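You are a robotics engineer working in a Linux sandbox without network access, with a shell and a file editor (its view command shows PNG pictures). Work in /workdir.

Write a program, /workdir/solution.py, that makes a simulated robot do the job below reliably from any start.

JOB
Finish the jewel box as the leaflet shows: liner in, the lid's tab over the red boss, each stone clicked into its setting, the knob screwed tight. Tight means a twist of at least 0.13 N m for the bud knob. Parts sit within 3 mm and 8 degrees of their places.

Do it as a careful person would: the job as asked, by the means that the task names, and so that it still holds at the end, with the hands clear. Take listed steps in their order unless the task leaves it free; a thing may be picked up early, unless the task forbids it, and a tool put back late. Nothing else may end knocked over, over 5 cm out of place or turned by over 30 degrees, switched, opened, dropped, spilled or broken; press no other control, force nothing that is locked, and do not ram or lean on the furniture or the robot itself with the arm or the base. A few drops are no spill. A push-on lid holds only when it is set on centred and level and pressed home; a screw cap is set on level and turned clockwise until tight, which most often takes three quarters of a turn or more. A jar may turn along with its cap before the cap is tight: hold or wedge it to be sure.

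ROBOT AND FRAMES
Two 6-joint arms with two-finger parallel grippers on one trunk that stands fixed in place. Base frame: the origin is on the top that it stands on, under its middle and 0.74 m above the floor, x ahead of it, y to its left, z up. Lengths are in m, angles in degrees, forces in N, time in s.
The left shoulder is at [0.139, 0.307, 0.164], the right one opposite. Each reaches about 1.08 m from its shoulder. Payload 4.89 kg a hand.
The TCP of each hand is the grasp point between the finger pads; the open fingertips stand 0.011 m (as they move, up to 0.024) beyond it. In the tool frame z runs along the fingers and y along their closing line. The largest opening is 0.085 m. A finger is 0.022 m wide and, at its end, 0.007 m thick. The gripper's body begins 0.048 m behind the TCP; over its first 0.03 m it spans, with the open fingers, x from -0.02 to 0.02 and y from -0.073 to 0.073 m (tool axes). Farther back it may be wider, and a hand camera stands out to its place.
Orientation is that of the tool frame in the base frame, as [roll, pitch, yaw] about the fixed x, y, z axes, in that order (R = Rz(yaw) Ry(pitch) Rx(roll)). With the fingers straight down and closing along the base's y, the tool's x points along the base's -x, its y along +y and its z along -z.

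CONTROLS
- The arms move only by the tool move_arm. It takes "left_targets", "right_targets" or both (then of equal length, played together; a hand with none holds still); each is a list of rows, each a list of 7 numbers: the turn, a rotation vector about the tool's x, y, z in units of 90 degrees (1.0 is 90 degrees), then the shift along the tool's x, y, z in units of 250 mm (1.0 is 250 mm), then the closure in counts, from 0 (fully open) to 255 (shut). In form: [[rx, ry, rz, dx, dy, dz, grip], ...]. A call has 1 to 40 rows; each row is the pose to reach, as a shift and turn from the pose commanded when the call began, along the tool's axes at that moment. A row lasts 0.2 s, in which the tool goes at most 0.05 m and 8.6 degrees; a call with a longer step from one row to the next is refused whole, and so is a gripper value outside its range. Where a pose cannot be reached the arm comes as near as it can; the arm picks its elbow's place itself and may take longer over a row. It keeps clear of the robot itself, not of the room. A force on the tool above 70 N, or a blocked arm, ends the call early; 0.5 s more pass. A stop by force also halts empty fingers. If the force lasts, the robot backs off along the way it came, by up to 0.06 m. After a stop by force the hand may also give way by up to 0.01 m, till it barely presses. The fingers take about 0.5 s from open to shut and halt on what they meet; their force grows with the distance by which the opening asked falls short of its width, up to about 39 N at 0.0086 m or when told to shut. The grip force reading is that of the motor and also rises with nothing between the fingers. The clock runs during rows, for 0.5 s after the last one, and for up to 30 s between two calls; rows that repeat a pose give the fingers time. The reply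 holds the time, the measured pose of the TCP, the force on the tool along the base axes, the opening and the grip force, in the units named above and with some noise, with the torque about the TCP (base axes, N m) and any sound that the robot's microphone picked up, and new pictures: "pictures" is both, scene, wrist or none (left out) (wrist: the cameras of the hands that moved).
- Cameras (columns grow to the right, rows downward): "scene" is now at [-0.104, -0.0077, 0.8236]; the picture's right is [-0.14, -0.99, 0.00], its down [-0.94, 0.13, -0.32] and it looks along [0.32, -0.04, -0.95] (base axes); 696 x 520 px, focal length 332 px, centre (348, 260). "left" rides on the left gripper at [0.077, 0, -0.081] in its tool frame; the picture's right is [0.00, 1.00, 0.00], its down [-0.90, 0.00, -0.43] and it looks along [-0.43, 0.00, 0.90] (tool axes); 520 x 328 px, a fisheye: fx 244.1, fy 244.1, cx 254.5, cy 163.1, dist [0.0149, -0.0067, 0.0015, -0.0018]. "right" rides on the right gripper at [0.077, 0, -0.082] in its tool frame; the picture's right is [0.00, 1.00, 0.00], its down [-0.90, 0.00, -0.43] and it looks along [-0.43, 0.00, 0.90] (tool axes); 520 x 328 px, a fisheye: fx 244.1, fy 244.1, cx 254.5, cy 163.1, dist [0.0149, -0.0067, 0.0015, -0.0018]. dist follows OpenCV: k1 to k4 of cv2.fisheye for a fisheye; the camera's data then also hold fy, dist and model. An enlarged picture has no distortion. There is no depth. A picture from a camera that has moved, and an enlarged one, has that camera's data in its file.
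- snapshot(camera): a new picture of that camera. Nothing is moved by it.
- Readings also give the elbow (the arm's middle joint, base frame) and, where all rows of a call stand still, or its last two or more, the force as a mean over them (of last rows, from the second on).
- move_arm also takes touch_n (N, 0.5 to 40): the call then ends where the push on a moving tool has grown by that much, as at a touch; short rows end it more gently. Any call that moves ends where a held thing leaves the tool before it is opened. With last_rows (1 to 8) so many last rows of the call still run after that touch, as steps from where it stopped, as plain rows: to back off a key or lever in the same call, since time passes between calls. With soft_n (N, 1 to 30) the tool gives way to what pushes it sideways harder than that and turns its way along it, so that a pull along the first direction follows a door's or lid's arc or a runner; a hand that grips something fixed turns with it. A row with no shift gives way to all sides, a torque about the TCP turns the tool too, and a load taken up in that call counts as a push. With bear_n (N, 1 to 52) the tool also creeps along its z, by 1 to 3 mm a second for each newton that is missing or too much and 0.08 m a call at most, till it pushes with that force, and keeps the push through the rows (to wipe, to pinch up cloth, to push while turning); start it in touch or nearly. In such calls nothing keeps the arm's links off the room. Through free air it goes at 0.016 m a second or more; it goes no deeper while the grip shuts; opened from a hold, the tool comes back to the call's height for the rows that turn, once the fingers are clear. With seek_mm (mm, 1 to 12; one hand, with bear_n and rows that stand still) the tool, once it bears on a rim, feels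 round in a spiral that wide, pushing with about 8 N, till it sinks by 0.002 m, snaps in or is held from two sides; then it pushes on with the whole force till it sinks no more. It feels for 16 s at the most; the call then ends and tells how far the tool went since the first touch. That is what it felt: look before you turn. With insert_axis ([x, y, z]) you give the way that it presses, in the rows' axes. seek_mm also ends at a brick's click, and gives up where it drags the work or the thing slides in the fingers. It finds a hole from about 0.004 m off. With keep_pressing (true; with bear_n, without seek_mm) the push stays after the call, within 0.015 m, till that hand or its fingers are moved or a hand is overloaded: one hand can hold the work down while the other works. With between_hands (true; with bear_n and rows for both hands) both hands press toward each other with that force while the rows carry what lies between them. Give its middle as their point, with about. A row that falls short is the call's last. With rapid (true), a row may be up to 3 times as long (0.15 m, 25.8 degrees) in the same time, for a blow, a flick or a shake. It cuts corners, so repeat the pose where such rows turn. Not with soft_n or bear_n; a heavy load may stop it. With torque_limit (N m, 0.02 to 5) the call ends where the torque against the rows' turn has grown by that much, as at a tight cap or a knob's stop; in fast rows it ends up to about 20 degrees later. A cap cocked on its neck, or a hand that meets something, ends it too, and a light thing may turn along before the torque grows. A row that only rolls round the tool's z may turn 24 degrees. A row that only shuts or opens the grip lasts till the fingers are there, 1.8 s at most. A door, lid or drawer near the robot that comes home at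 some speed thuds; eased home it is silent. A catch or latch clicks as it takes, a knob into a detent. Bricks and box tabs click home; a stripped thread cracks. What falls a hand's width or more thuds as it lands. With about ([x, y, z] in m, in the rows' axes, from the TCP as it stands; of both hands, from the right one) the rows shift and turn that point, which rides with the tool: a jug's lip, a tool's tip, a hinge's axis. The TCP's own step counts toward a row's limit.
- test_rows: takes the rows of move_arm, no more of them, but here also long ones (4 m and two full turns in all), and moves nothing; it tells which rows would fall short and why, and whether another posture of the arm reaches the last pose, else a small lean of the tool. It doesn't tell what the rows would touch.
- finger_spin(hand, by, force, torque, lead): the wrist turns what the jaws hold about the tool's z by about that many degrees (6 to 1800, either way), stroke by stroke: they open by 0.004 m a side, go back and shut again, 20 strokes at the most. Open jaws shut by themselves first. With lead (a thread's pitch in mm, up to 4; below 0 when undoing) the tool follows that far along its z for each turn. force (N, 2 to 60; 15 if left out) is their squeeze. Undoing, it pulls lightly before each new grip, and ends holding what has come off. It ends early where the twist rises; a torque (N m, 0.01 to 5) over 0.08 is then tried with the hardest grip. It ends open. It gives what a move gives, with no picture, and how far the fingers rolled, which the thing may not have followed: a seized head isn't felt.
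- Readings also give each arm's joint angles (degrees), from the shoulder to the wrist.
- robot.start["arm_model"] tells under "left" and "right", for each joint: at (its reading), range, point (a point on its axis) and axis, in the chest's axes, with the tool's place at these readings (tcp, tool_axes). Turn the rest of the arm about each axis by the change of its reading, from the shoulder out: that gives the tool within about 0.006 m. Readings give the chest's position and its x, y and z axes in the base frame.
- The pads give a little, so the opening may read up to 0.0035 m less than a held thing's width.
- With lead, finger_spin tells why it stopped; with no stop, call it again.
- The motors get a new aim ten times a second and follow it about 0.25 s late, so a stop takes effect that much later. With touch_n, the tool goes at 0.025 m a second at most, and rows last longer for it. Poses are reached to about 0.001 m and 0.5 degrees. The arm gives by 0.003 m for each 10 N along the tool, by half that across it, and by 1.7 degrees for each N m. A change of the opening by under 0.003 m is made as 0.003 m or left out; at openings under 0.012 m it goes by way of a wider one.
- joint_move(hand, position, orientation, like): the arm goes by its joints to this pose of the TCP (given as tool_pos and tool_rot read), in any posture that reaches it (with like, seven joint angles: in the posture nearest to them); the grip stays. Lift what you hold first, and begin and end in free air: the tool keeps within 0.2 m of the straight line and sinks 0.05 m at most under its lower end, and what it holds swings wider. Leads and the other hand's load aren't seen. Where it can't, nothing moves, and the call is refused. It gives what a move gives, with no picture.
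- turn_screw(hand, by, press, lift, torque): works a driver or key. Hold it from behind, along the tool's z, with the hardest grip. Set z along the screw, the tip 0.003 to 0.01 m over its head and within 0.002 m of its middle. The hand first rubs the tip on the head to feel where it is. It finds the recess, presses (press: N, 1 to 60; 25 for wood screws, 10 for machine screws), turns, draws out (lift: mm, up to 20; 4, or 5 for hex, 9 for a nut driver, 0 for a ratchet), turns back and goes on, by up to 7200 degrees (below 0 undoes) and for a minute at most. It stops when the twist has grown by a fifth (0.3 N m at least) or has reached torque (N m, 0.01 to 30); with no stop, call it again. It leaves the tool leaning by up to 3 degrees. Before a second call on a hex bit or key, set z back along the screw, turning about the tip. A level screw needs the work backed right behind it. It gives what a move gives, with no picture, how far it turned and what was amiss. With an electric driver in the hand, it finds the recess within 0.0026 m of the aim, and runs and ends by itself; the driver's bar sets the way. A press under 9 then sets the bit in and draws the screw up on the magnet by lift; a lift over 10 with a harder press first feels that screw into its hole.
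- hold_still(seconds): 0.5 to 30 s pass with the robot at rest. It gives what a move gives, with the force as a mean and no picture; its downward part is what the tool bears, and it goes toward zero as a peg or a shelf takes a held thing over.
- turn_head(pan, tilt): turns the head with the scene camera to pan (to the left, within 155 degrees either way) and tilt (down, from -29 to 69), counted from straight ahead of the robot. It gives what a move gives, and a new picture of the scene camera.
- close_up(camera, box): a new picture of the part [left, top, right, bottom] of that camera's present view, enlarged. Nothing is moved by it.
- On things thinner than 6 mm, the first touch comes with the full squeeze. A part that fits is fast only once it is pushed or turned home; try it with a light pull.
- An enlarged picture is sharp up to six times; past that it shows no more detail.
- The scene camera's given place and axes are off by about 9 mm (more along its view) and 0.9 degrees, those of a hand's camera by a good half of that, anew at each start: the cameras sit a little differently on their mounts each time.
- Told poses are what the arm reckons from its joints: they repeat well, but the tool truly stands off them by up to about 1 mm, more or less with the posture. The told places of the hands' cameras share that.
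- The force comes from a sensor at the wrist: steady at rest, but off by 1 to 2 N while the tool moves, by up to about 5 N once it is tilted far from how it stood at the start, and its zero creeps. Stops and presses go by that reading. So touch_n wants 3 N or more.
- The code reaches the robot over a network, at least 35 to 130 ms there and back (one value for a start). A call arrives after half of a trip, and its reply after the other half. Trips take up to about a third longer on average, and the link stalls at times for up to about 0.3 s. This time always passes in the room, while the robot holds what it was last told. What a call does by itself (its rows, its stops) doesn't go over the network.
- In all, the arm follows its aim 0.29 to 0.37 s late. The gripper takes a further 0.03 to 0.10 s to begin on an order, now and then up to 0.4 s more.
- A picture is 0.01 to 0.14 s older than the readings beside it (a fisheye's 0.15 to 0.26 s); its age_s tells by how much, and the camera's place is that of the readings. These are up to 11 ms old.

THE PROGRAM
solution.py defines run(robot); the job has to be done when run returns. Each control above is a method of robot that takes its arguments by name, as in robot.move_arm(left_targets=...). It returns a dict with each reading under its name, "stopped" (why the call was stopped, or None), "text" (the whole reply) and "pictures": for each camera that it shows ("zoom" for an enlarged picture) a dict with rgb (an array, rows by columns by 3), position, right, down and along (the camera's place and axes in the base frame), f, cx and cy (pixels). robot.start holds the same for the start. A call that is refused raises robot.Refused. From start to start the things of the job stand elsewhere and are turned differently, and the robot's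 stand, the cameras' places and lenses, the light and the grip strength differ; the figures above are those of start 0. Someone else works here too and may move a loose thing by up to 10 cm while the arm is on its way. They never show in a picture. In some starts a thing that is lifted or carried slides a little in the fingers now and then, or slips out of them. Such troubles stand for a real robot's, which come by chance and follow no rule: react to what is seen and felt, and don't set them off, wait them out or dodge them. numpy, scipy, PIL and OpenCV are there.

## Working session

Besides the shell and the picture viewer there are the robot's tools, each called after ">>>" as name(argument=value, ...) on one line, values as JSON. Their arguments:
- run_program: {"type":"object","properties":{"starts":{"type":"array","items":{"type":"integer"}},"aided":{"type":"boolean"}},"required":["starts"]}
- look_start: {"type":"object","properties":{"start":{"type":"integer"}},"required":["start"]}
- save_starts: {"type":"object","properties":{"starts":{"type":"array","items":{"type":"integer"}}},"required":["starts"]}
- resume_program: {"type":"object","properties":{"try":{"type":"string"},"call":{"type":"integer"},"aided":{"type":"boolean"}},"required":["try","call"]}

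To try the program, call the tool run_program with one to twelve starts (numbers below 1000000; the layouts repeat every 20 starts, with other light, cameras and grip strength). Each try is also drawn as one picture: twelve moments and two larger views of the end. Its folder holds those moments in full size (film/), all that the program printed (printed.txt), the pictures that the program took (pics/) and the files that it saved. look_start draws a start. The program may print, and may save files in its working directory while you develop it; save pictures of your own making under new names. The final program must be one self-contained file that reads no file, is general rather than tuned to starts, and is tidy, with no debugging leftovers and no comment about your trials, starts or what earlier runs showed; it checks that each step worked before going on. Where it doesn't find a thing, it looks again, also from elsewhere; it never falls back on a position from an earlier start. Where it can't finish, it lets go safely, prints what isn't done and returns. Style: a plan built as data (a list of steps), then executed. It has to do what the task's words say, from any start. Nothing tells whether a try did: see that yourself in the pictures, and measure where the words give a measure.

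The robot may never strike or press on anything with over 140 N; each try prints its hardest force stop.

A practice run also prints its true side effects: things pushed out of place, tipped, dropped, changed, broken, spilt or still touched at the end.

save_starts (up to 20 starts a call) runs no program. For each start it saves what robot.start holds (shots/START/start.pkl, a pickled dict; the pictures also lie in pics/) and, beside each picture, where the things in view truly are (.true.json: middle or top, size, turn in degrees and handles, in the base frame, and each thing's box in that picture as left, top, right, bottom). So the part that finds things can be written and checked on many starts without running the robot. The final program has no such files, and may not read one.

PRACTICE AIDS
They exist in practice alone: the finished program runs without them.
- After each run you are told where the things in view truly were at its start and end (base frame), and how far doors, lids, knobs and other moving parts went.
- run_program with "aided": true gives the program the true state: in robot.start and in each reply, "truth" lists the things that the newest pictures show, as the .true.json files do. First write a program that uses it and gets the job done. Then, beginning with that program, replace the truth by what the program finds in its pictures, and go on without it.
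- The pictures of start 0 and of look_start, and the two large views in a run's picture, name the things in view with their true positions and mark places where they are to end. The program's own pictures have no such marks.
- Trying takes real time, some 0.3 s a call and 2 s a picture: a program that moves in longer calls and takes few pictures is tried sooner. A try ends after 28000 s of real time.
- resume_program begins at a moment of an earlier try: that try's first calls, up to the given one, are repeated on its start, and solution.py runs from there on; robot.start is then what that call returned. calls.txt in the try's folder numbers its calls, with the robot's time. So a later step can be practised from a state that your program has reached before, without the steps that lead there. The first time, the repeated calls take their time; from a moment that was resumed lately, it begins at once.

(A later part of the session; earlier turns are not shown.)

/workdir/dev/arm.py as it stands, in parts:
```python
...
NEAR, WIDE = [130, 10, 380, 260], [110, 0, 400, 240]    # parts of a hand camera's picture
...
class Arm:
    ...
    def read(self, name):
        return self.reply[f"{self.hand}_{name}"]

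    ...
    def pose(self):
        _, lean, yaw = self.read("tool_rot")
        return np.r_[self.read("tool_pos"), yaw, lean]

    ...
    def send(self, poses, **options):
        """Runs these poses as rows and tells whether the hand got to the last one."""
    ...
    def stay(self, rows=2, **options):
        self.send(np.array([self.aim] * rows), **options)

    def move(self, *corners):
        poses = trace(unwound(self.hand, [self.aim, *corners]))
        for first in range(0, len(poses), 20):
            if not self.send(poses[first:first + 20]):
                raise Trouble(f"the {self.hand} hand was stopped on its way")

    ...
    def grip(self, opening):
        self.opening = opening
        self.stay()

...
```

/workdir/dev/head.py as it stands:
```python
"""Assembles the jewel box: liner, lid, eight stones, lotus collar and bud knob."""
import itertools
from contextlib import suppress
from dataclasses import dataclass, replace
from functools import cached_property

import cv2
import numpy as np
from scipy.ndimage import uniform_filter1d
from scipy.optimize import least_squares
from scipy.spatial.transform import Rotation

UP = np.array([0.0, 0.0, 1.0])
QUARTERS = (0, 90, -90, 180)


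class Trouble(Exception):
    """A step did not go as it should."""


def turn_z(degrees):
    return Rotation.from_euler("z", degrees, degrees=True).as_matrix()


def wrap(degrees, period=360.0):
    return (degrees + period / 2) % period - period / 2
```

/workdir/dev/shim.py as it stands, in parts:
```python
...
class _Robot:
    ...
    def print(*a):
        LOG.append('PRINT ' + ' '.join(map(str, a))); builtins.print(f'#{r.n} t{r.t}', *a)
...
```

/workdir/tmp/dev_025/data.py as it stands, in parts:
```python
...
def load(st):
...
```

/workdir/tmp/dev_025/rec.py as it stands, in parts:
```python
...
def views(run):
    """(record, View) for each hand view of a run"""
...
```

View /workdir/tmp/m.png

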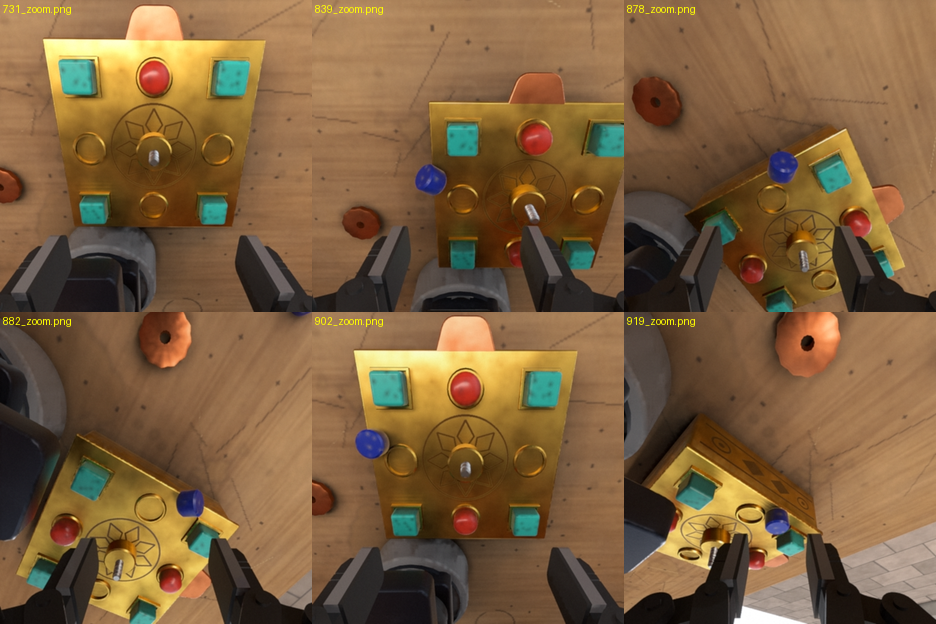

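```bash
cd /workdir && for s in 5 8 3; do echo == $s; n=$(grep -n "> do lotus" runs/029_start$s/log.txt | tail -1 | cut -d: -f1); sed -n "$n,\$p" runs/029_start$s/log.txt | grep "touch_n\|bear_n\|< pick\|check_load <\|PRINT\|finge \|< check_load\|< measure_part\|< measure_host" | cut -c1-250 | sed 's/the force on the tool changed by as much as was asked; the commanded p/TOUCH/' | awk '/bear_n.: 15/{n++; if(n%4!=1) next} {print}' | head -48; done
```

```text
== 5
< measure_part <lotus [93.7, 160.7, -0.0] y3.0 c0.86> 
#773 move_ r t977.9 9 {'touch_n': 4} [0.0949, 0.1611, 0.0252] [179.8, 0.2, 0.3] F[1.0, -1.1, 0.1] M-0.02 w0.0484   e[1.2, 0.4, 0.5]
< pick True <lotus [-1.1, 0.3, 25.2] y0.4 c0.58>
PRINT SABOTAGE lotus collar [0.093 0.129 0.097]
PRINT To fit the lotus collar: the lotus collar slipped out of the fingers.
< measure_host  <lid [124.6, 3.5, 34.0] y0.7 c0.82>
< measure_part <lotus [92.6, 160.3, -0.0] y13.2 c0.95> 
< measure_part <lotus [93.9, 161.0, -0.0] y15.8 c0.79> 
#818 move_ r t1045.9 8 {'touch_n': 4} [0.0939, 0.1606, 0.0248] [-179.8, 0.0, -60.0] F[1.3, 0.1, 0.0] M-0.01 w0.0481   e[0.0, -0.4, 0.1]
< pick True <lotus [-0.9, 0.2, 24.9] y-72.6 c0.62>
< measure_host  <lid [124.5, 4.4, 34.0] y0.7 c0.72>
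< check_load  <lotus [-1.6, 0.0, 24.9] y-82.7 c0.47>
#828 move_ r t1057.0 9 {'touch_n': 3} [0.1261, 0.0047, 0.0969] [180.0, 0.0, 8.2] F[1.0, -0.3, -1.7] M-0.02 w0.0331 TOUCH  e[-0.0, 0.1, 18.0]
#829 move_ r t1058.8 5 {'bear_n': 6} [0.1271, 0.0045, 0.0852] [180.0, 0.0, 8.2] F[0.6, -0.1, -0.3] M0.0 w0.0331   e[1.0, -0.2, -11.7]
#831 move_ r t1077.7 5 {'bear_n': 6, 'seek_mm': 3} [0.1247, 0.0034, 0.0791] [-179.9, -0.1, 8.0] F[3.5, 1.0, 5.8] M0.01 w0.0325  {'the right tool went since the first touch': [-0.002, -0.0015, -0.0025]} e[-2.4, -1.1, -6.1]
PRINT To fit the lotus collar: the lotus collar did not go home.
#835 move_ r t1083.8 9 {'touch_n': 4} [0.2607, -0.0004, 0.024] [-180.0, 0.1, 7.9] F[1.5, 0.0, 0.4] M-0.01 w0.0325 TOUCH  e[-0.9, -0.6, 14.1]
< measure_host  <lid [122.3, 3.2, 34.0] y0.6 c0.84>
< measure_part <lotus [258.7, -1.4, -0.0] y78.3 c0.90> 
< measure_part <lotus [259.0, -0.7, -0.0] y21.8 c0.82> 
#861 move_ r t1111.4 9 {'touch_n': 4} [0.2597, -0.0005, 0.0247] [179.8, 0.1, -150.0] F[0.7, 0.6, -1.1] M-0.01 w0.0484   e[0.7, 0.2, 0.0]
< pick True <lotus [0.7, 0.1, 24.7] y-174.1 c0.64>
< measure_host  <lid [122.4, 3.4, 34.0] y0.6 c0.73>
< check_load  <lotus [0.1, -0.1, 24.7] y-159.4 c0.48>
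#872 move_ r t1125.8 9 {'touch_n': 3} [0.1228, 0.0036, 0.0821] [-180.0, 0.1, -8.8] F[1.2, -0.7, -0.2] M0.0 w0.0339 TOUCH  e[0.5, 0.2, 3.4]
#873 move_ r t1127.6 5 {'bear_n': 6} [0.1228, 0.0037, 0.0821] [-180.0, 0.1, -8.8] F[0.1, -2.4, 5.9] M-0.03 w0.0339   e[0.0, 0.1, 0.0]
< measure_host  <lid [122.3, 3.6, 34.0] y0.6 c0.79>
< measure_part <bud [38.3, 294.8, -0.0] y90.6 c0.68> 
#888 move_ r t1144.4 10 {'touch_n': 4} [0.0391, 0.2839, 0.0278] [-179.8, 14.1, -89.9] F[1.0, 0.6, -0.5] M0.03 w0.0397   e[0.8, -0.3, 0.6]
< pick False <bud [-4.6, 0.0, 29.7] y-177.7 c0.36>
#894 move_ r t1152.2 11 {'touch_n': 4} [0.1007, 0.2281, 0.0275] [-179.8, 14.1, -89.9] F[1.8, 0.6, 1.4] M0.05 w0.0255 TOUCH  e[0.8, -0.2, 14.8]
< measure_part <bud [100.7, 239.0, -0.0] y82.7 c0.88> 
#904 move_ r t1162.1 8 {'touch_n': 4} [0.1014, 0.2393, 0.0276] [179.9, 0.2, -90.0] F[2.1, -0.5, 0.2] M-0.01 w0.0397   e[0.7, 0.3, 0.4]
< pick True <bud [0.3, 0.1, 27.6] y-177.1 c0.45>
PRINT SABOTAGE bud knob [0.098 0.18  0.08 ]
PRINT To fit the bud knob: the bud knob slipped out of the fingers.
< measure_host  <lid [122.8, 2.3, 34.0] y0.6 c0.82>
< measure_part <bud [98.8, 199.3, -0.0] y12.3 c0.94> 
< measure_part <bud [98.9, 199.4, -0.0] y17.5 c0.93> 
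#949 move_ r t1226.7 8 {'touch_n': 4} [0.0995, 0.1995, 0.0277] [-180.0, 0.2, -59.9] F[1.7, -1.0, -0.1] M-0.01 w0.04   e[0.6, 0.1, 0.5]
< pick True <bud [1.0, 0.7, 27.7] y-81.1 c0.29>
< measure_host  <lid [122.5, 3.2, 34.0] y0.6 c0.75>
< check_load  <bud [1.3, 0.2, 27.7] y-69.4 c0.61>
#959 move_ r t1236.9 6 {'touch_n': 3} [0.1214, 0.0036, 0.0985] [179.9, 0.0, 0.6] F[1.9, -0.3, 1.0] M-0.01 w0.0255 TOUCH  e[0.2, 0.2, 3.2]
#960 move_ r t1238.7 5 {'bear_n': 4} [0.1214, 0.0036, 0.0985] [179.9, 0.0, 0.6] F[1.6, -0.9, 3.3] M-0.01 w0.0255   e[0.0, 0.0, 0.0]
#962 finge r t1299.1 0 {'by': 1800, 'force': 20, 'torque': 0.06, 'lead': np.float64(1.0)} [0.1213, 0.0035, 0.0955] [179.3, -0.8, 91.4] F[1.2, 0.3, -0.2] M-0.02 w0.0383  {'fingers rolled': 990.0, 'strokes': 6}
#963 finge r t1366.2 0 {'by': 1800, 'force': 20, 'torque': 0.06, 'lead': np.float64(1.0)} [0.1213, 0.0036, 0.0924] [179.3, -0.6, 91.9] F[2.6, 0.3, -1.1] M-0.02 w0.038  {'fingers rolled': 900.0, 'strokes': 6}
#964 finge r t1401.6 0 {'by': 1800, 'force': 20, 'torque': 0.06, 'lead': np.float64(1.0)} [0.1208, 0.0025, 0.0913] [-179.6, 0.7, -128.0] F[1.9, 1.0, -0.5] M-0.02 w0.038 the twist at the wrist rose to the torque asked for {'fingers rolled': 278.0, 'st
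== 8
< measure_part <lotus [-41.3, 106.3, -0.0] y30.8 c0.96> 
#719 move_ l t820.5 8 {'touch_n': 4} [-0.0418, 0.1062, 0.0243] [180.0, 0.0, -15.0] F[0.2, 0.4, 1.0] M0.01 w0.0481   e[-0.5, -0.1, -0.4]
< pick True <lotus [-0.2, -0.0, 24.6] y-46.4 c0.70>
< measure_host  <lid [130.3, -49.8, 34.0] y0.0 c0.68>
< check_load  <lotus [-0.5, -0.1, 24.6] y-25.8 c0.67>
#729 move_ l t830.8 9 {'touch_n': 3} [0.1306, -0.0499, 0.0962] [-179.9, 0.0, 4.0] F[0.2, -0.1, -0.5] M0.0 w0.034 TOUCH  e[-0.2, 0.0, 17.6]
#730 move_ l t832.5 5 {'bear_n': 6} [0.1305, -0.0504, 0.0865] [-179.9, 0.0, 4.0] F[0.2, 0.0, 0.3] M0.01 w0.034   e[-0.1, -0.5, -9.7]
#732 move_ l t851.2 5 {'bear_n': 6, 'seek_mm': 3} [0.1294, -0.052, 0.075] [180.0, 0.0, 4.5] F[-1.0, -0.3, 8.3] M0.0 w0.032  {'the left tool went since the first touch': [-0.0012, -0.0017, -0.0061]} e[-1.1, -1.6, -11.5]
PRINT To fit the lotus collar: the lotus collar did not go home.
#736 move_ l t856.9 9 {'touch_n': 4} [0.2607, -0.0197, 0.0227] [-179.9, 0.0, 4.5] F[0.7, 0.2, 2.0] M0.02 w0.032 TOUCH  e[0.2, 0.4, 13.1]
< measure_host  <lid [130.1, -51.6, 34.0] y-0.1 c0.79>
< measure_part <lotus [261.2, -19.5, 0.0] y29.8 c0.97> 
< measure_part <lotus [261.5, -20.0, 0.0] y27.8 c0.78> 
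#762 move_ l t882.2 8 {'touch_n': 4} [0.2619, -0.0198, 0.0247] [180.0, 0.1, 149.9] F[0.1, -0.1, 0.2] M0.02 w0.0471   e[0.4, 0.2, -0.0]
< pick True <lotus [0.1, -0.1, 24.4] y120.5 c0.61>
< measure_host  <lid [130.1, -51.7, 34.0] y-0.2 c0.65>
< check_load  <lotus [-0.2, 0.1, 24.4] y103.1 c0.52>
#773 move_ l t894.9 9 {'touch_n': 3} [0.1302, -0.0518, 0.0965] [-179.9, 0.0, 12.6] F[0.1, 0.2, -0.2] M0.0 w0.0324 TOUCH  e[-0.1, -0.3, 18.1]
#774 move_ l t896.6 5 {'bear_n': 6} [0.1299, -0.0517, 0.0866] [-179.9, 0.0, 12.6] F[0.0, 0.1, 0.3] M0.01 w0.0324   e[-0.3, 0.1, -9.9]
#776 move_ l t915.4 5 {'bear_n': 6, 'seek_mm': 3} [0.1308, -0.0513, 0.0778] [-180.0, 0.1, 13.3] F[-3.6, 2.1, 7.0] M-0.01 w0.0324  {'the left tool went since the first touch': [0.0008, 0.0005, -0.0034]} e[0.9, 0.4, -8.8]
PRINT To fit the lotus collar: the lotus collar did not go home.
#780 move_ l t920.9 9 {'touch_n': 4} [0.2615, -0.0409, 0.0229] [-180.0, 0.2, 12.4] F[0.0, -0.4, 0.6] M0.01 w0.0324 TOUCH  e[1.3, -1.1, 13.5]
< measure_host  <lid [130.7, -51.0, 34.0] y-0.3 c0.76>
< measure_part <lotus [261.3, -41.0, -0.0] y76.8 c0.97> 
< measure_part <lotus [261.6, -41.2, 0.0] y83.0 c0.88> 
#806 move_ l t946.1 9 {'touch_n': 4} [0.2614, -0.0414, 0.0246] [179.9, 0.1, 150.0] F[0.3, 0.3, 0.4] M0.02 w0.0483   e[-0.2, -0.2, -0.1]
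< pick True <lotus [-0.2, -0.1, 24.7] y67.8 c0.65>
< measure_host  <lid [130.7, -50.8, 34.0] y-0.2 c0.68>
< check_load  <lotus [-0.6, -0.2, 24.7] y60.8 c0.64>
#817 move_ l t959.3 9 {'touch_n': 3} [0.1313, -0.0513, 0.0816] [179.8, 0.1, 0.5] F[0.1, 0.2, 0.8] M0.03 w0.0324 TOUCH  e[0.0, -0.3, 2.9]
#818 move_ l t961.0 5 {'bear_n': 6} [0.1313, -0.0513, 0.0816] [179.8, 0.1, 0.5] F[-0.5, 2.2, 6.2] M0.02 w0.0324   e[0.0, 0.0, 0.0]
< measure_host  <lid [130.6, -50.9, 34.0] y-0.2 c0.81>
< measure_part <bud [22.5, 244.6, 0.0] y79.9 c0.77> 
#839 move_ r t991.9 8 {'touch_n': 4} [0.022, 0.2443, 0.0271] [-179.9, 0.0, -164.8] F[-0.3, -0.5, 1.2] M-0.01 w0.04   e[-0.5, -0.3, -0.2]
< pick True <bud [-0.1, 0.2, 27.2] y119.3 c0.58>
< measure_host  <lid [129.7, -52.4, 34.0] y-0.2 c0.78>
< check_load  <bud [-0.2, 0.1, 27.2] y125.3 c0.59>
#850 move_ r t1004.6 6 {'touch_n': 3} [0.1295, -0.0528, 0.0981] [-179.9, -0.2, -0.4] F[-0.7, -0.9, 1.1] M-0.02 w0.0253 TOUCH  e[-0.4, -0.4, 3.3]
#851 move_ r t1006.3 5 {'bear_n': 4} [0.1295, -0.0528, 0.0981] [-179.9, -0.2, -0.4] F[-1.2, -1.2, 3.7] M-0.03 w0.0253   e[0.0, 0.0, 0.0]
#853 finge r t1066.0 0 {'by': 1800, 'force': 20, 'torque': 0.06, 'lead': np.float64(1.0)} [0.1304, -0.0528, 0.0943] [179.6, 0.0, 89.4] F[-1.0, -0.6, 0.4] M-0.04 w0.038  {'fingers rolled': 990.0, 'strokes': 6}
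#854 finge r t1133.3 0 {'by': 1800, 'force': 20, 'torque': 0.06, 'lead': np.float64(1.0)} [0.1297, -0.0518, 0.0914] [180.0, 0.3, 89.3] F[-0.1, -1.3, 0.5] M-0.03 w0.038  {'fingers rolled': 900.0, 'strokes': 6}
#855 finge r t1168.2 0 {'by': 1800, 'force': 20, 'torque': 0.06, 'lead': np.float64(1.0)} [0.1291, -0.0535, 0.0903] [-179.8, 0.4, -124.2] F[0.4, -0.8, -0.2] M-0.02 w0.038 the twist at the wrist rose to the torque asked for {'fingers rolled': 257.0, '
< measure_host  <lid [129.6, -52.7, 34.0] y0.4 c0.80>
#864 move_ r t1181.0 9 {'touch_n': 4} [0.1302, -0.0523, 0.0943] [179.8, -0.1, 45.1] F[-0.4, -0.6, 0.5] M-0.03 w0.04   e[0.6, 0.4, 0.0]
#867 move_ r t1184.9 3 {'bear_n': 15} [0.1303, -0.0522, 0.0942] [179.8, -0.2, 43.1] F[-1.8, -2.5, 13.9] M0.0 w0.0255   e[0.7, 0.5, -0.1]
#871 move_ r t1190.0 3 {'bear_n': 15} [0.1306, -0.0521, 0.0898] [-180.0, -0.4, 35.2] F[1.6, -2.8, 14.7] M0.13 w0.0253   e[1.0, 0.6, -4.5]
< measure_host  <lid [128.9, -53.0, 34.0] y-0.1 c0.81>
== 3
< measure_part <lotus [73.1, 55.4, -0.0] y65.4 c0.96> 
#877 move_ r t1050.0 9 {'touch_n': 4} [0.0733, 0.0556, 0.0246] [179.9, -0.1, 60.0] F[-0.9, -0.3, 0.5] M0.04 w0.0481   e[0.2, 0.2, -0.1]
< pick True <lotus [-0.8, 0.1, 24.6] y-4.9 c0.76>
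PRINT SABOTAGE lotus collar [0.08  0.029 0.099]
PRINT To fit the lotus collar: the lotus collar slipped out of the fingers.
< measure_host  <lid [131.3, -51.2, 34.0] y-0.2 c0.79>
< measure_part <lotus [75.8, 41.1, -0.0] y74.9 c0.94> 
< measure_part <lotus [76.9, 41.7, 0.0] y84.9 c0.61> 
#922 move_ r t1111.9 10 {'touch_n': 4} [0.0794, 0.0514, 0.0266] [-179.9, -13.9, -104.8] F[-0.4, 0.6, 0.9] M0.04 w0.0481   e[-0.2, -0.4, -0.1]
< pick False <lotus [3.1, 0.4, 28.2] y170.1 c0.07>
#928 move_ r t1119.1 11 {'touch_n': 4} [0.1033, 0.09, 0.0263] [-179.9, -13.9, -104.8] F[-1.1, 0.7, 1.8] M0.06 w0.0341 TOUCH  e[0.4, 0.7, 14.7]
< measure_part <lotus [101.0, 80.2, 0.0] y83.8 c0.79> 
< measure_part <lotus [100.7, 79.9, 0.0] y87.5 c0.82> 
#950 move_ r t1140.4 8 {'touch_n': 4} [0.101, 0.0801, 0.0246] [179.9, -0.1, 134.8] F[-0.9, -0.1, 0.1] M0.04 w0.0476   e[0.3, 0.2, -0.1]
< pick True <lotus [-0.1, 0.0, 24.8] y45.2 c0.60>
< measure_host  <lid [131.6, -50.5, 34.0] y-0.2 c0.73>
< check_load  <lotus [0.1, 0.1, 24.8] y50.4 c0.59>
#961 move_ r t1157.2 9 {'touch_n': 3} [0.1315, -0.0499, 0.0816] [180.0, -0.3, -9.7] F[-1.2, 0.1, 1.0] M0.04 w0.0335 TOUCH  e[0.1, 0.4, 2.8]
#962 move_ r t1159.0 5 {'bear_n': 6} [0.1315, -0.0499, 0.0816] [180.0, -0.3, -9.7] F[-1.9, -0.7, 6.3] M0.04 w0.0335   e[0.0, 0.0, 0.0]
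< measure_host  <lid [131.6, -50.7, 34.0] y-0.1 c0.81>
< measure_part <bud [1.1, 257.5, -0.0] y77.4 c0.78> 
#977 move_ r t1173.1 8 {'touch_n': 4} [0.001, 0.2578, 0.0275] [-180.0, 0.1, -59.9] F[-1.1, 0.4, 0.6] M0.04 w0.04   e[-0.1, 0.3, 0.3]
< pick True <bud [0.4, 0.4, 27.5] y-135.1 c0.46>
< measure_host  <lid [131.6, -50.6, 34.0] y-0.2 c0.72>
< check_load  <bud [1.1, -0.0, 27.5] y-128.3 c0.49>
#987 move_ r t1183.2 6 {'touch_n': 3} [0.1309, -0.0506, 0.0984] [-180.0, -0.1, -0.2] F[-0.9, -0.1, 2.0] M0.04 w0.0255 TOUCH  e[0.3, 0.1, 3.3]
#988 move_ r t1185.0 5 {'bear_n': 4} [0.1309, -0.0506, 0.0984] [-180.0, -0.1, -0.2] F[-0.9, 0.5, 1.1] M0.02 w0.0255   e[0.0, 0.0, 0.0]
#990 finge r t1245.0 0 {'by': 1800, 'force': 20, 'torque': 0.06, 'lead': np.float64(1.0)} [0.1302, -0.0502, 0.0946] [179.5, -0.1, 90.7] F[-1.2, -0.1, 0.7] M0.02 w0.038  {'fingers rolled': 990.0, 'strokes': 6}
#991 finge r t1311.4 0 {'by': 1800, 'force': 20, 'torque': 0.06, 'lead': np.float64(1.0)} [0.1311, -0.0503, 0.0918] [-179.9, 0.0, 90.6] F[-1.3, -0.2, 0.8] M0.04 w0.038  {'fingers rolled': 900.0, 'strokes': 6}
#992 finge r t1346.9 0 {'by': 1800, 'force': 20, 'torque': 0.06, 'lead': np.float64(1.0)} [0.1304, -0.0508, 0.0908] [179.6, 0.1, -126.9] F[-0.9, -0.4, 0.7] M0.04 w0.0377 the twist at the wrist rose to the torque asked for {'fingers rolled': 255.0, 's
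< measure_host  <lid [131.2, -50.6, 34.0] y0.5 c0.82>
#1001 move_ r t1359.3 9 {'touch_n': 4} [0.1312, -0.0504, 0.0946] [-179.9, 0.0, 44.9] F[-0.9, -0.1, 0.7] M0.03 w0.04   e[-0.0, 0.2, 0.3]
#1004 move_ r t1363.3 3 {'bear_n': 15} [0.1312, -0.0503, 0.0948] [-179.8, 0.0, 43.1] F[-3.0, -3.7, 15.0] M0.13 w0.0255   e[-0.0, 0.3, 0.5]
#1008 move_ r t1368.7 3 {'bear_n': 15} [0.1313, -0.0502, 0.0947] [-179.9, -0.1, 35.3] F[-3.2, -3.9, 15.2] M0.23 w0.0255   e[0.1, 0.4, 0.4]
< measure_host  <lid [131.5, -50.6, 34.0] y0.0 c0.83>
```

```bash
cd /workdir && for s in 5 8; do echo == $s; n=$(grep -n "> tighten" runs/029_start$s/log.txt | head -1 | cut -d: -f1); sed -n "$((n-12)),\$p" runs/029_start$s/log.txt | grep "touch_n\|bear_n\|PRINT\|finge \|< measure_host" | cut -c1-250 | sed 's/the force on the tool changed by as much as was asked; the commanded p/TOUCH/' | awk '{n++; if(n>8 && /bear_n/ && n%5!=1) next} {print}' | head -48; done; grep -h "finger_force" -r runs/029_start5/calls.txt | head -3; ls runs/029_start5; head -5 runs/029_start5/calls.txt | cut -c1-300
```

```text
== 5
< measure_host  <lid [121.1, 2.7, 34.0] y0.0 c0.82>
#973 move_ r t1414.8 9 {'touch_n': 4} [0.1216, 0.0027, 0.0946] [-179.8, -0.1, 44.8] F[2.2, 0.1, -0.2] M-0.01 w0.0397   e[0.5, 0.0, 0.4]
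#976 move_ r t1419.0 3 {'bear_n': 15} [0.1215, 0.0028, 0.0939] [-179.9, -0.2, 43.0] F[-0.2, -3.6, 13.6] M0.01 w0.0255   e[0.4, 0.1, -0.3]
#977 move_ r t1420.4 3 {'bear_n': 15} [0.1216, 0.0029, 0.0937] [-179.9, -0.2, 40.9] F[0.0, -3.0, 12.6] M-0.01 w0.0255   e[0.5, 0.2, -0.5]
#978 move_ r t1421.8 3 {'bear_n': 15} [0.1215, 0.0031, 0.0935] [180.0, -0.3, 39.0] F[-0.6, -2.0, 12.7] M0.0 w0.0255   e[0.4, 0.4, -0.7]
#979 move_ r t1423.2 3 {'bear_n': 15} [0.1217, 0.0032, 0.093] [-180.0, -0.3, 36.9] F[0.3, -2.3, 13.5] M-0.04 w0.0255   e[0.6, 0.5, -1.2]
#980 move_ r t1424.5 3 {'bear_n': 15} [0.1219, 0.0031, 0.0924] [-179.9, -0.2, 34.8] F[-0.1, -3.3, 15.7] M-0.04 w0.0255   e[0.8, 0.4, -1.8]
#981 move_ r t1425.9 3 {'bear_n': 15} [0.122, 0.0032, 0.0922] [180.0, -0.1, 32.8] F[0.1, -0.3, 14.6] M-0.02 w0.0255   e[0.9, 0.5, -2.0]
#984 move_ r t1430.2 3 {'bear_n': 15} [0.1221, 0.0032, 0.0917] [-179.9, -0.1, 27.2] F[3.1, -2.1, 14.9] M0.0 w0.0255   e[1.0, 0.5, -2.5]
#989 move_ r t1437.2 3 {'bear_n': 15} [0.1222, 0.0031, 0.0912] [-179.8, -0.5, 17.0] F[2.8, -1.3, 15.4] M0.01 w0.0255   e[1.1, 0.4, -3.0]
#994 move_ r t1444.2 3 {'bear_n': 15} [0.1222, 0.0031, 0.0908] [-180.0, -0.3, 7.0] F[2.4, -3.1, 14.0] M0.01 w0.0252   e[1.1, 0.4, -3.4]
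#999 move_ r t1451.1 3 {'bear_n': 15} [0.1221, 0.0031, 0.0896] [-179.9, -0.2, -2.8] F[-0.2, -3.1, 13.9] M0.05 w0.0249   e[1.0, 0.4, -4.6]
#1004 move_ r t1458.1 3 {'bear_n': 15} [0.1221, 0.0032, 0.0895] [-179.7, -0.2, -12.6] F[0.2, 0.2, 15.9] M0.09 w0.0249   e[1.0, 0.5, -4.7]
PRINT To tighten the bud knob: the bud knob does not come tight.
< measure_host  <lid [122.6, 1.8, 34.0] y-1.4 c0.82>
#1022 move_ l t1488.4 9 {'touch_n': 4} [0.1227, 0.0014, 0.0946] [179.9, 0.3, 44.8] F[0.6, -0.4, 0.2] M0.02 w0.04   e[0.1, -0.4, 0.4]
#1026 move_ l t1494.0 3 {'bear_n': 15} [0.1227, 0.0014, 0.0942] [179.8, 0.2, 40.9] F[-1.8, 0.8, 15.6] M0.05 w0.0255   e[0.1, -0.4, -0.0]
#1031 move_ l t1501.0 3 {'bear_n': 15} [0.1226, 0.0014, 0.0937] [179.7, 0.0, 31.0] F[-2.2, 0.0, 12.9] M0.04 w0.0255   e[0.0, -0.4, -0.5]
#1036 move_ l t1507.9 3 {'bear_n': 15} [0.1228, 0.0013, 0.0932] [179.9, 0.1, 21.3] F[-1.4, 0.1, 13.3] M0.03 w0.0255   e[0.2, -0.5, -1.0]
#1041 move_ l t1514.9 3 {'bear_n': 15} [0.1229, 0.0014, 0.0928] [179.6, 0.0, 11.2] F[-1.9, 0.8, 15.7] M0.04 w0.0255   e[0.3, -0.4, -1.4]
#1046 move_ l t1522.0 3 {'bear_n': 15} [0.1231, 0.0012, 0.0907] [179.9, -0.1, 1.0] F[-2.0, 0.6, 14.1] M0.03 w0.0255   e[0.5, -0.6, -3.5]
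#1051 move_ l t1529.0 3 {'bear_n': 15} [0.1232, 0.0014, 0.0891] [179.7, 0.0, -9.0] F[1.3, -1.0, 14.9] M0.06 w0.0255   e[0.2, 0.0, -0.1]
PRINT To tighten the bud knob: the bud knob does not come tight.
< measure_host  <lid [123.2, 1.6, 34.0] y-1.4 c0.82>
#1071 move_ l t1562.6 9 {'touch_n': 4} [0.1233, 0.0014, 0.0943] [-179.9, 0.1, 45.0] F[0.9, -0.1, -0.1] M0.04 w0.0397   e[0.1, -0.2, 0.1]
#1078 move_ l t1572.4 3 {'bear_n': 15} [0.1227, 0.0014, 0.0921] [-179.9, 0.2, 35.2] F[-1.8, 4.2, 14.6] M0.13 w0.0252   e[-0.5, -0.2, -2.1]
< measure_host  <lid [123.3, 1.2, 34.0] y-1.5 c0.78>
== 8
< measure_host  <lid [129.6, -52.7, 34.0] y0.4 c0.80>
#864 move_ r t1181.0 9 {'touch_n': 4} [0.1302, -0.0523, 0.0943] [179.8, -0.1, 45.1] F[-0.4, -0.6, 0.5] M-0.03 w0.04   e[0.6, 0.4, 0.0]
#867 move_ r t1184.9 3 {'bear_n': 15} [0.1303, -0.0522, 0.0942] [179.8, -0.2, 43.1] F[-1.8, -2.5, 13.9] M0.0 w0.0255   e[0.7, 0.5, -0.1]
#868 move_ r t1186.2 3 {'bear_n': 15} [0.1303, -0.0521, 0.093] [179.8, -0.4, 40.9] F[1.1, -1.3, 12.6] M-0.06 w0.0255   e[0.7, 0.6, -1.3]
#869 move_ r t1187.5 3 {'bear_n': 15} [0.1305, -0.0521, 0.092] [179.8, -0.2, 38.9] F[1.6, -2.0, 12.8] M0.05 w0.0253   e[0.9, 0.6, -2.3]
#870 move_ r t1188.8 3 {'bear_n': 15} [0.1304, -0.0519, 0.0907] [-180.0, -0.4, 37.3] F[1.6, -3.2, 13.4] M0.12 w0.0253   e[0.8, 0.8, -3.6]
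#871 move_ r t1190.0 3 {'bear_n': 15} [0.1306, -0.0521, 0.0898] [-180.0, -0.4, 35.2] F[1.6, -2.8, 14.7] M0.13 w0.0253   e[1.0, 0.6, -4.5]
#872 move_ r t1191.3 3 {'bear_n': 15} [0.1306, -0.0519, 0.0888] [180.0, -0.2, 33.2] F[1.7, -2.8, 13.7] M0.07 w0.0253   e[1.0, 0.8, -5.5]
< measure_host  <lid [128.9, -53.0, 34.0] y-0.1 c0.81>
calls.txt
film
film.png
log.txt
pics
printed.txt
solution.py
views.pkl
1 2.5 s joint_move
2 5.1 s joint_move
3 7.6 s joint_move
4 9.4 s joint_move
5 11.1 s joint_move
```

```bash
cd /workdir && python3 - <<'EOF'
import pickle
for s in (5,8,3):
    V=pickle.load(open(f'runs/029_start{s}/views.pkl','rb'))
    print(s)
    for v in V[-8:]:
        print(v['n'],[(t['name'][:9],t['centre'],t['yaw']) for t in v['truth'] or [] if t['name'] in('bud knob','lotus collar','jewel box lid')])
EOF
python3 - <<'EOF'
import pickle,glob
for s in range(20):
    try: d=pickle.load(open(f'/workdir/shots/{s}/start.pkl','rb'))
    except Exception as e: print(s,e); continue
    print(s,d.get('left_finger_force'),d.get('right_finger_force'),[k for k in d if 'grip' in k])
    if s==0: print(d['text'][:1500])
EOF
```

```text
5
942 [('jewel box', [0.13, 0.003, 0.054], 91.0), ('lotus col', [0.123, 0.003, 0.061], -31.0), ('bud knob', [0.098, 0.199, 0.014], 87.0)]
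946 [('jewel box', [0.13, 0.003, 0.054], 91.0), ('lotus col', [0.123, 0.003, 0.061], -31.0), ('bud knob', [0.098, 0.199, 0.014], 87.0)]
952 [('jewel box', [0.13, 0.003, 0.054], 91.0), ('lotus col', [0.123, 0.003, 0.061], -31.0), ('bud knob', [0.099, 0.199, 0.014], 87.0)]
956 [('jewel box', [0.13, 0.003, 0.054], 91.0), ('lotus col', [0.123, 0.003, 0.061], -31.0), ('bud knob', [0.09, 0.001, 0.112], 147.0)]
970 [('jewel box', [0.129, 0.002, 0.054], 90.0), ('lotus col', [0.122, 0.002, 0.061], -32.0), ('bud knob', [0.121, 0.002, 0.079], -168.0)]
1019 [('jewel box', [0.13, 0.002, 0.054], 89.0), ('lotus col', [0.123, 0.003, 0.061], -40.0), ('bud knob', [0.122, 0.003, 0.079], -176.0)]
1068 [('jewel box', [0.131, 0.002, 0.054], 89.0), ('lotus col', [0.123, 0.003, 0.061], -41.0), ('bud knob', [0.123, 0.002, 0.079], 146.0)]
1090 [('jewel box', [0.131, 0.001, 0.054], 89.0), ('lotus col', [0.123, 0.002, 0.061], -41.0), ('bud knob', [0.123, 0.002, 0.079], 140.0)]
8
809 [('jewel box', [0.138, -0.052, 0.054], 90.0), ('lotus col', [0.262, -0.042, 0.004], -60.0), ('bud knob', [0.023, 0.245, 0.014], 116.0)]
814 [('jewel box', [0.138, -0.052, 0.054], 90.0), ('lotus col', [0.097, -0.052, 0.105], 150.0), ('bud knob', [0.023, 0.245, 0.014], 116.0)]
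826 [('jewel box', [0.138, -0.052, 0.054], 90.0), ('lotus col', [0.131, -0.052, 0.061], 145.0), ('bud knob', [0.023, 0.245, 0.014], 116.0)]
836 [('jewel box', [0.138, -0.052, 0.054], 90.0), ('lotus col', [0.131, -0.052, 0.061], 145.0), ('bud knob', [0.023, 0.245, 0.014], 116.0)]
842 [('jewel box', [0.138, -0.052, 0.054], 90.0), ('lotus col', [0.131, -0.052, 0.061], 145.0), ('bud knob', [0.023, 0.245, 0.014], 116.0)]
847 [('jewel box', [0.138, -0.052, 0.054], 90.0), ('lotus col', [0.131, -0.052, 0.061], 145.0), ('bud knob', [0.097, -0.05, 0.112], -79.0)]
861 [('jewel box', [0.138, -0.053, 0.054], 90.0), ('lotus col', [0.13, -0.053, 0.061], 147.0), ('bud knob', [0.13, -0.053, 0.079], -70.0)]
881 [('jewel box', [0.137, -0.053, 0.054], 90.0), ('lotus col', [0.129, -0.053, 0.061], 146.0), ('bud knob', [0.129, -0.053, 0.079], -76.0)]
3
953 [('jewel box', [0.139, -0.051, 0.054], 90.0), ('lotus col', [0.101, 0.08, 0.004], 54.0), ('bud knob', [0.001, 0.258, 0.014], 88.0)]
958 [('jewel box', [0.139, -0.051, 0.054], 90.0), ('lotus col', [0.099, -0.051, 0.105], -82.0), ('bud knob', [0.001, 0.258, 0.014], 88.0)]
970 [('jewel box', [0.139, -0.051, 0.054], 90.0), ('lotus col', [0.132, -0.05, 0.061], -91.0), ('bud knob', [0.001, 0.258, 0.014], 88.0)]
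974 [('jewel box', [0.139, -0.051, 0.054], 90.0), ('lotus col', [0.132, -0.05, 0.061], -91.0), ('bud knob', [0.001, 0.258, 0.014], 88.0)]
980 [('jewel box', [0.139, -0.051, 0.054], 90.0), ('lotus col', [0.132, -0.05, 0.061], -91.0), ('bud knob', [0.001, 0.258, 0.014], 88.0)]
984 [('jewel box', [0.139, -0.051, 0.054], 90.0), ('lotus col', [0.132, -0.05, 0.061], -91.0), ('bud knob', [0.098, -0.051, 0.111], 151.0)]
998 [('jewel box', [0.139, -0.05, 0.054], 91.0), ('lotus col', [0.131, -0.05, 0.061], -90.0), ('bud knob', [0.131, -0.05, 0.079], 157.0)]
1017 [('jewel box', [0.139, -0.05, 0.054], 90.0), ('lotus col', [0.131, -0.05, 0.061], -90.0), ('bud knob', [0.131, -0.05, 0.079], 145.0)]
0 0.1 0.1 []
time: 0.0
left_tool_pos: [0.44, 0.5222, 0.2876]
left_tool_rot: [-179.9, -0.1, 180.0]
left_ft_force: [0.0, 0.0, 0.0]
left_moment: [0.0, 0.0, 0.0]
left_width: 0.0852
left_finger_force: 0.1
left_joint angles: [-34.9, -16.3, 0.0, 112.5, 96.1, 90.0, -34.9]
left_elbow: [-0.0339, 0.346, 0.5719]
right_tool_pos: [0.3866, 0.0361, 0.3146]
right_tool_rot: [180.0, 0.0, -180.0]
right_ft_force: [0.0, 0.0, 0.0]
right_moment: [0.0, 0.0, 0.0]
right_width: 0.0852
right_finger_force: 0.1
right_joint angles: [40.6, 7.3, 0.0, 86.9, 94.2, 90.0, 40.6]
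right_elbow: [0.0971, -0.38, 0.5859]
chest position: [-0.0, 0.0, 0.1641]
chest axes: [[1.0, 0.0, 0.0], [0.0, 1.0, 0.0], [0.0, 0.0, 1.0]]
head pan, tilt: [-7.9, 71.3]
1 0.0 0.1 []
2 0.0 0.1 []
3 0.0 0.1 []
4 0.1 0.1 []
5 0.1 0.1 []
6 0.1 0.1 []
7 0.1 0.0 []
8 0.1 0.1 []
9 0.2 0.1 []
10 0.0 0.1 []
11 0.1 0.0 []
12 0.1 0.1 []
13 0.1 0.1 []
14 0.1 0.0 []
15 0.0 0.0 []
16 0.1 0.0 []
17 0.0 0.1 []
18 0.0 0.1 []
19 0.0 0.0 []
```

```bash
cd /workdir && sed -n '/^#96[0-9] /p;/^#97[0-5] /p' runs/029_start5/log.txt | cut -c1-200; sed -n '/^#85[0-9] /p;/^#86[0-6] /p' runs/029_start8/log.txt | cut -c1-200
cat > dev/x_tight.py <<'EOF'

def run(robot):
    hand = 'right'
    arm = Arm(robot, hand)
    arm.opening = 0.04
    def truth(tag):
        rep = robot.close_up(camera=hand, box=NEAR)
        print(tag, [(t['name'][:10], t['centre'], t['yaw']) for t in rep['truth'] if t['name'] in ('bud knob', 'lotus collar', 'jewel box lid')])
    def show(tag):
        print(tag, 'z', arm.read('tool_pos')[2], 'yaw', arm.pose[3], 'F', arm.read('ft_force'), 'M', arm.read('moment')[2], 'w', arm.read('width'), 'ff', arm.read('finger_force'))
    arm.stay(3); show('open'); truth('start')
    home = arm.aim.copy()
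    for stroke in range(2):
        arm.grip(0); show('grip')
        for turn in range(4, 64, 4):
            arm.send(np.array([home - [0, 0, 0, turn, 0]] * 3))
            show(turn)
            if arm.read('moment')[2] > 0.3: break
        arm.grip(0.04); truth('after')
        arm.move(home)
    arm.grip(0)
    for f in (4, 8, 12, 16, 20):
        arm.stay(8, bear_n=f); show(f'push {f}')
EOF
cat dev/head.py dev/cam.py dev/shapes.py dev/vis.py dev/geo.py dev/arm.py dev/x_tight.py > solution.py
```

```text
#960 move_ r t1238.7 5 {'bear_n': 4} [0.1214, 0.0036, 0.0985] [179.9, 0.0, 0.6] F[1.6, -0.9, 3.3] M-0.01 w0.0255   e[0.0, 0.0, 0.0]
#961 move_ r t1239.7 1  [0.1214, 0.0036, 0.0985] [179.9, 0.0, 0.6] F[2.0, -0.4, 0.7] M-0.01 w0.0255   e[0.0, 0.0, 0.0]
#962 finge r t1299.1 0 {'by': 1800, 'force': 20, 'torque': 0.06, 'lead': np.float64(1.0)} [0.1213, 0.0035, 0.0955] [179.3, -0.8, 91.4] F[1.2, 0.3, -0.2] M-0.02 w0.0383  {'fingers rolled': 990.0, 'stro
#963 finge r t1366.2 0 {'by': 1800, 'force': 20, 'torque': 0.06, 'lead': np.float64(1.0)} [0.1213, 0.0036, 0.0924] [179.3, -0.6, 91.9] F[2.6, 0.3, -1.1] M-0.02 w0.038  {'fingers rolled': 900.0, 'strok
#964 finge r t1401.6 0 {'by': 1800, 'force': 20, 'torque': 0.06, 'lead': np.float64(1.0)} [0.1208, 0.0025, 0.0913] [-179.6, 0.7, -128.0] F[1.9, 1.0, -0.5] M-0.02 w0.038 the twist at the wrist rose to 
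#965 move_ r t1402.9 2  [0.1206, 0.002, 0.1415] [-179.6, 0.7, -128.0] F[1.8, 0.9, -1.1] M-0.03 w0.038   e[-0.2, -0.5, 0.2]
#966 joint r t1403.9 0  [0.1208, 0.0031, 0.1415] [180.0, 0.4, -128.0] F[1.4, 0.1, -1.0] M-0.03 w0.038  
#968 move_ r t1408.2 17  [0.0902, 0.003, 0.1253] [-179.9, 0.2, 0.4] F[2.2, 0.4, -0.1] M-0.02 w0.0847   e[0.7, 0.2, 0.3]
#969 move_ r t1409.5 2  [0.0901, 0.003, 0.1253] [-179.9, 0.2, 0.3] F[2.1, 0.5, -0.1] M-0.02 w0.0847   e[0.6, 0.2, 0.3]
#970 picture
#972 move_ r t1412.2 8  [0.1215, 0.0025, 0.1341] [-179.8, -0.1, 44.9] F[1.2, 1.3, 0.3] M-0.01 w0.0397   e[0.4, -0.2, -0.1]
#973 move_ r t1414.8 9 {'touch_n': 4} [0.1216, 0.0027, 0.0946] [-179.8, -0.1, 44.8] F[2.2, 0.1, -0.2] M-0.01 w0.0397   e[0.5, 0.0, 0.4]
#974 move_ r t1416.2 3  [0.1215, 0.0026, 0.0944] [-179.8, -0.1, 44.8] F[2.2, -0.1, -0.2] M-0.01 w0.0397   e[0.4, -0.1, 0.2]
#975 move_ r t1417.6 2  [0.1214, 0.0026, 0.0946] [-179.8, -0.1, 44.8] F[1.4, 0.2, 0.2] M0.0 w0.0255   e[0.3, -0.1, 0.4]
#850 move_ r t1004.6 6 {'touch_n': 3} [0.1295, -0.0528, 0.0981] [-179.9, -0.2, -0.4] F[-0.7, -0.9, 1.1] M-0.02 w0.0253 the force on the tool changed by as much as was asked; the commanded p  e[-0.4, -
#851 move_ r t1006.3 5 {'bear_n': 4} [0.1295, -0.0528, 0.0981] [-179.9, -0.2, -0.4] F[-1.2, -1.2, 3.7] M-0.03 w0.0253   e[0.0, 0.0, 0.0]
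#852 move_ r t1007.1 1  [0.1295, -0.0528, 0.0981] [-179.9, -0.2, -0.4] F[-0.5, -0.6, 1.4] M-0.03 w0.0253   e[0.0, 0.0, 0.0]
#853 finge r t1066.0 0 {'by': 1800, 'force': 20, 'torque': 0.06, 'lead': np.float64(1.0)} [0.1304, -0.0528, 0.0943] [179.6, 0.0, 89.4] F[-1.0, -0.6, 0.4] M-0.04 w0.038  {'fingers rolled': 990.0, 'stro
#854 finge r t1133.3 0 {'by': 1800, 'force': 20, 'torque': 0.06, 'lead': np.float64(1.0)} [0.1297, -0.0518, 0.0914] [180.0, 0.3, 89.3] F[-0.1, -1.3, 0.5] M-0.03 w0.038  {'fingers rolled': 900.0, 'stro
#855 finge r t1168.2 0 {'by': 1800, 'force': 20, 'torque': 0.06, 'lead': np.float64(1.0)} [0.1291, -0.0535, 0.0903] [-179.8, 0.4, -124.2] F[0.4, -0.8, -0.2] M-0.02 w0.038 the twist at the wrist rose t
#856 move_ r t1170.1 2  [0.1292, -0.0528, 0.14] [-179.8, 0.4, -124.2] F[-0.1, -0.5, -0.3] M-0.02 w0.038   e[0.1, 0.7, -0.3]
#857 joint r t1171.0 0  [0.1292, -0.0528, 0.14] [-179.8, 0.4, -124.2] F[-0.4, -0.5, -0.2] M-0.02 w0.038  
#859 move_ r t1175.0 16  [0.097, -0.0518, 0.1246] [180.0, 0.0, 0.0] F[-0.4, -0.2, 0.0] M-0.02 w0.0851   e[0.3, 0.5, -0.4]
#860 move_ r t1176.1 2  [0.0969, -0.052, 0.1249] [-180.0, 0.0, -0.2] F[-0.3, -0.4, 0.4] M-0.02 w0.0851   e[0.2, 0.3, -0.1]
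#861 picture
#863 move_ r t1178.6 8  [0.1302, -0.0524, 0.1342] [179.8, -0.1, 45.1] F[0.1, -1.0, 1.1] M-0.02 w0.04   e[0.6, 0.3, -0.1]
#864 move_ r t1181.0 9 {'touch_n': 4} [0.1302, -0.0523, 0.0943] [179.8, -0.1, 45.1] F[-0.4, -0.6, 0.5] M-0.03 w0.04   e[0.6, 0.4, 0.0]
#865 move_ r t1182.3 3  [0.1302, -0.0523, 0.0945] [179.8, -0.1, 45.1] F[-0.4, -0.7, 0.4] M-0.02 w0.04   e[0.6, 0.4, 0.2]
#866 move_ r t1183.6 2  [0.1301, -0.0523, 0.0945] [179.9, -0.1, 45.0] F[-0.2, -0.4, 1.2] M-0.03 w0.0255   e[0.5, 0.4, 0.2]
```

>>> resume_program(try="029_start5", call=973, aided=true)

```text
start 5: the program ran to its end; ended at 1468 s after 36 calls; force stops 0; side effects: jb knob is still touched; picture: runs/030_start5/film.png
truly, at the start (base frame, m): velvet liner middle [0.233, -0.239, 0.013], turned 93.0 degrees; jewel box lid middle [0.051, -0.163, 0.02], turned 100.0 degrees; lotus collar middle [0.094, 0.16, 0.004], turned 106.0 degrees; square turquoise stone middle [0.284, 0.154, 0.007], turned 95.0 degrees; square turquoise stone middle [0.218, 0.13, 0.007], turned 121.0 degrees; square turquoise stone middle [0.25, 0.19, 0.007], turned 92.0 degrees; square turquoise stone middle [0.072, 0.239, 0.007], turned 118.0 degrees; round coral stone middle [0.14, 0.214, 0.008], turned 94.0 degrees; round coral stone middle [0.259, 0.302, 0.008], turned 128.0 degrees; round lapis stone middle [0.218, 0.292, 0.008], turned 70.0 degrees; round lapis stone middle [0.171, 0.283, 0.008], turned 119.0 degrees; bud knob middle [0.038, 0.294, 0.014], turned 83.0 degrees; jewel box middle [0.131, 0.0, 0.02], turned 90.0 degrees
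truly, at the end (base frame, m): jewel box lid middle [0.129, 0.003, 0.054], turned 90.0 degrees; lotus collar middle [0.122, 0.003, 0.061], turned -33.0 degrees; square turquoise stone middle [0.076, -0.042, 0.052], turned 0.0 degrees; square turquoise stone middle [0.077, 0.048, 0.053], turned -89.0 degrees; square turquoise stone middle [0.166, 0.048, 0.052], turned 90.0 degrees; square turquoise stone middle [0.166, -0.042, 0.052], turned -91.0 degrees; round coral stone middle [0.166, 0.003, 0.052], turned -138.0 degrees; round coral stone middle [0.076, 0.003, 0.052], turned 123.0 degrees; round lapis stone middle [0.121, -0.042, 0.052], turned 70.0 degrees; round lapis stone middle [0.121, 0.048, 0.052], turned -61.0 degrees; bud knob middle [0.121, 0.003, 0.079], turned 138.0 degrees; jewel box middle [0.122, 0.003, 0.02], turned 91.0 degrees; leaflet middle [-0.218, -0.021, 0.133], turned 91.0 degrees
open z 0.0944 yaw 44.8 F [2.0, 0.0, -0.1] M 0.0 w 0.0397 ff 0.1
start [('jewel box ', [0.129, 0.002, 0.054], 90.0), ('lotus coll', [0.122, 0.002, 0.061], -32.0), ('bud knob', [0.121, 0.002, 0.079], -168.0)]
grip z 0.0946 yaw 44.8 F [1.3, 0.5, 0.5] M 0.0 w 0.0255 ff 34.9
4 z 0.0946 yaw 41.2 F [1.7, 0.3, -0.1] M 0.0 w 0.0255 ff 34.9
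8 z 0.0946 yaw 37.1 F [1.4, 0.2, -0.1] M 0.01 w 0.0255 ff 35.1
12 z 0.0946 yaw 33.3 F [1.2, 0.6, 0.0] M -0.01 w 0.0255 ff 34.5
16 z 0.0946 yaw 29.1 F [2.1, -0.4, 0.1] M 0.0 w 0.0255 ff 34.5
20 z 0.0945 yaw 24.8 F [2.5, 0.7, 0.3] M 0.01 w 0.0255 ff 34.5
24 z 0.0945 yaw 21.0 F [2.1, 0.6, -0.3] M 0.0 w 0.0255 ff 34.9
28 z 0.0945 yaw 17.0 F [1.5, 0.4, 0.0] M 0.01 w 0.0255 ff 34.9
32 z 0.0945 yaw 13.2 F [2.0, 0.6, 0.4] M -0.01 w 0.0255 ff 34.9
36 z 0.0945 yaw 9.0 F [1.5, -0.5, -0.5] M 0.03 w 0.0255 ff 35.0
40 z 0.0945 yaw 5.2 F [1.9, 0.5, 0.1] M 0.05 w 0.0255 ff 34.7
44 z 0.0945 yaw 1.2 F [1.5, 0.2, -0.4] M 0.06 w 0.0255 ff 35.2
48 z 0.0945 yaw -2.8 F [1.9, 0.2, 0.3] M 0.11 w 0.0255 ff 34.9
52 z 0.0945 yaw -6.8 F [1.9, 0.7, 0.0] M 0.08 w 0.0255 ff 34.3
56 z 0.0945 yaw -10.8 F [2.4, 0.6, 0.9] M 0.1 w 0.0255 ff 35.2
60 z 0.0944 yaw -14.7 F [1.6, 0.9, 0.2] M 0.14 w 0.0255 ff 34.2
after [('jewel box ', [0.129, 0.002, 0.054], 90.0), ('lotus coll', [0.122, 0.002, 0.061], -32.0), ('bud knob', [0.121, 0.002, 0.079], 144.0)]
grip z 0.0943 yaw 45.1 F [2.0, -0.4, -0.1] M -0.02 w 0.0255 ff 35.0
4 z 0.0943 yaw 41.2 F [2.5, 0.0, -1.0] M 0.02 w 0.0252 ff 35.1
8 z 0.0943 yaw 37.1 F [1.4, -0.1, -0.6] M 0.06 w 0.0252 ff 34.5
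12 z 0.0943 yaw 33.5 F [1.5, -0.2, 0.0] M 0.18 w 0.0252 ff 35.0
16 z 0.0943 yaw 29.6 F [2.8, 0.4, -0.2] M 0.21 w 0.0255 ff 34.5
20 z 0.0943 yaw 25.3 F [1.8, 0.4, -0.3] M 0.32 w 0.0255 ff 34.8
after [('jewel box ', [0.129, 0.003, 0.054], 90.0), ('lotus coll', [0.122, 0.003, 0.061], -33.0), ('bud knob', [0.121, 0.003, 0.079], 138.0)]
push 4 z 0.0943 yaw 44.9 F [1.3, 0.6, 2.3] M 0.02 w 0.0261 ff 34.6
push 8 z 0.0943 yaw 44.9 F [1.0, -0.3, 5.6] M -0.05 w 0.0261 ff 34.8
push 12 z 0.0942 yaw 44.9 F [0.2, -2.4, 11.2] M -0.06 w 0.0261 ff 34.6
push 16 z 0.0942 yaw 44.9 F [0.2, -3.0, 14.2] M -0.06 w 0.0261 ff 34.8
push 20 z 0.0926 yaw 44.8 F [0.1, -1.3, 17.3] M -0.07 w 0.0261 ff 34.8
```

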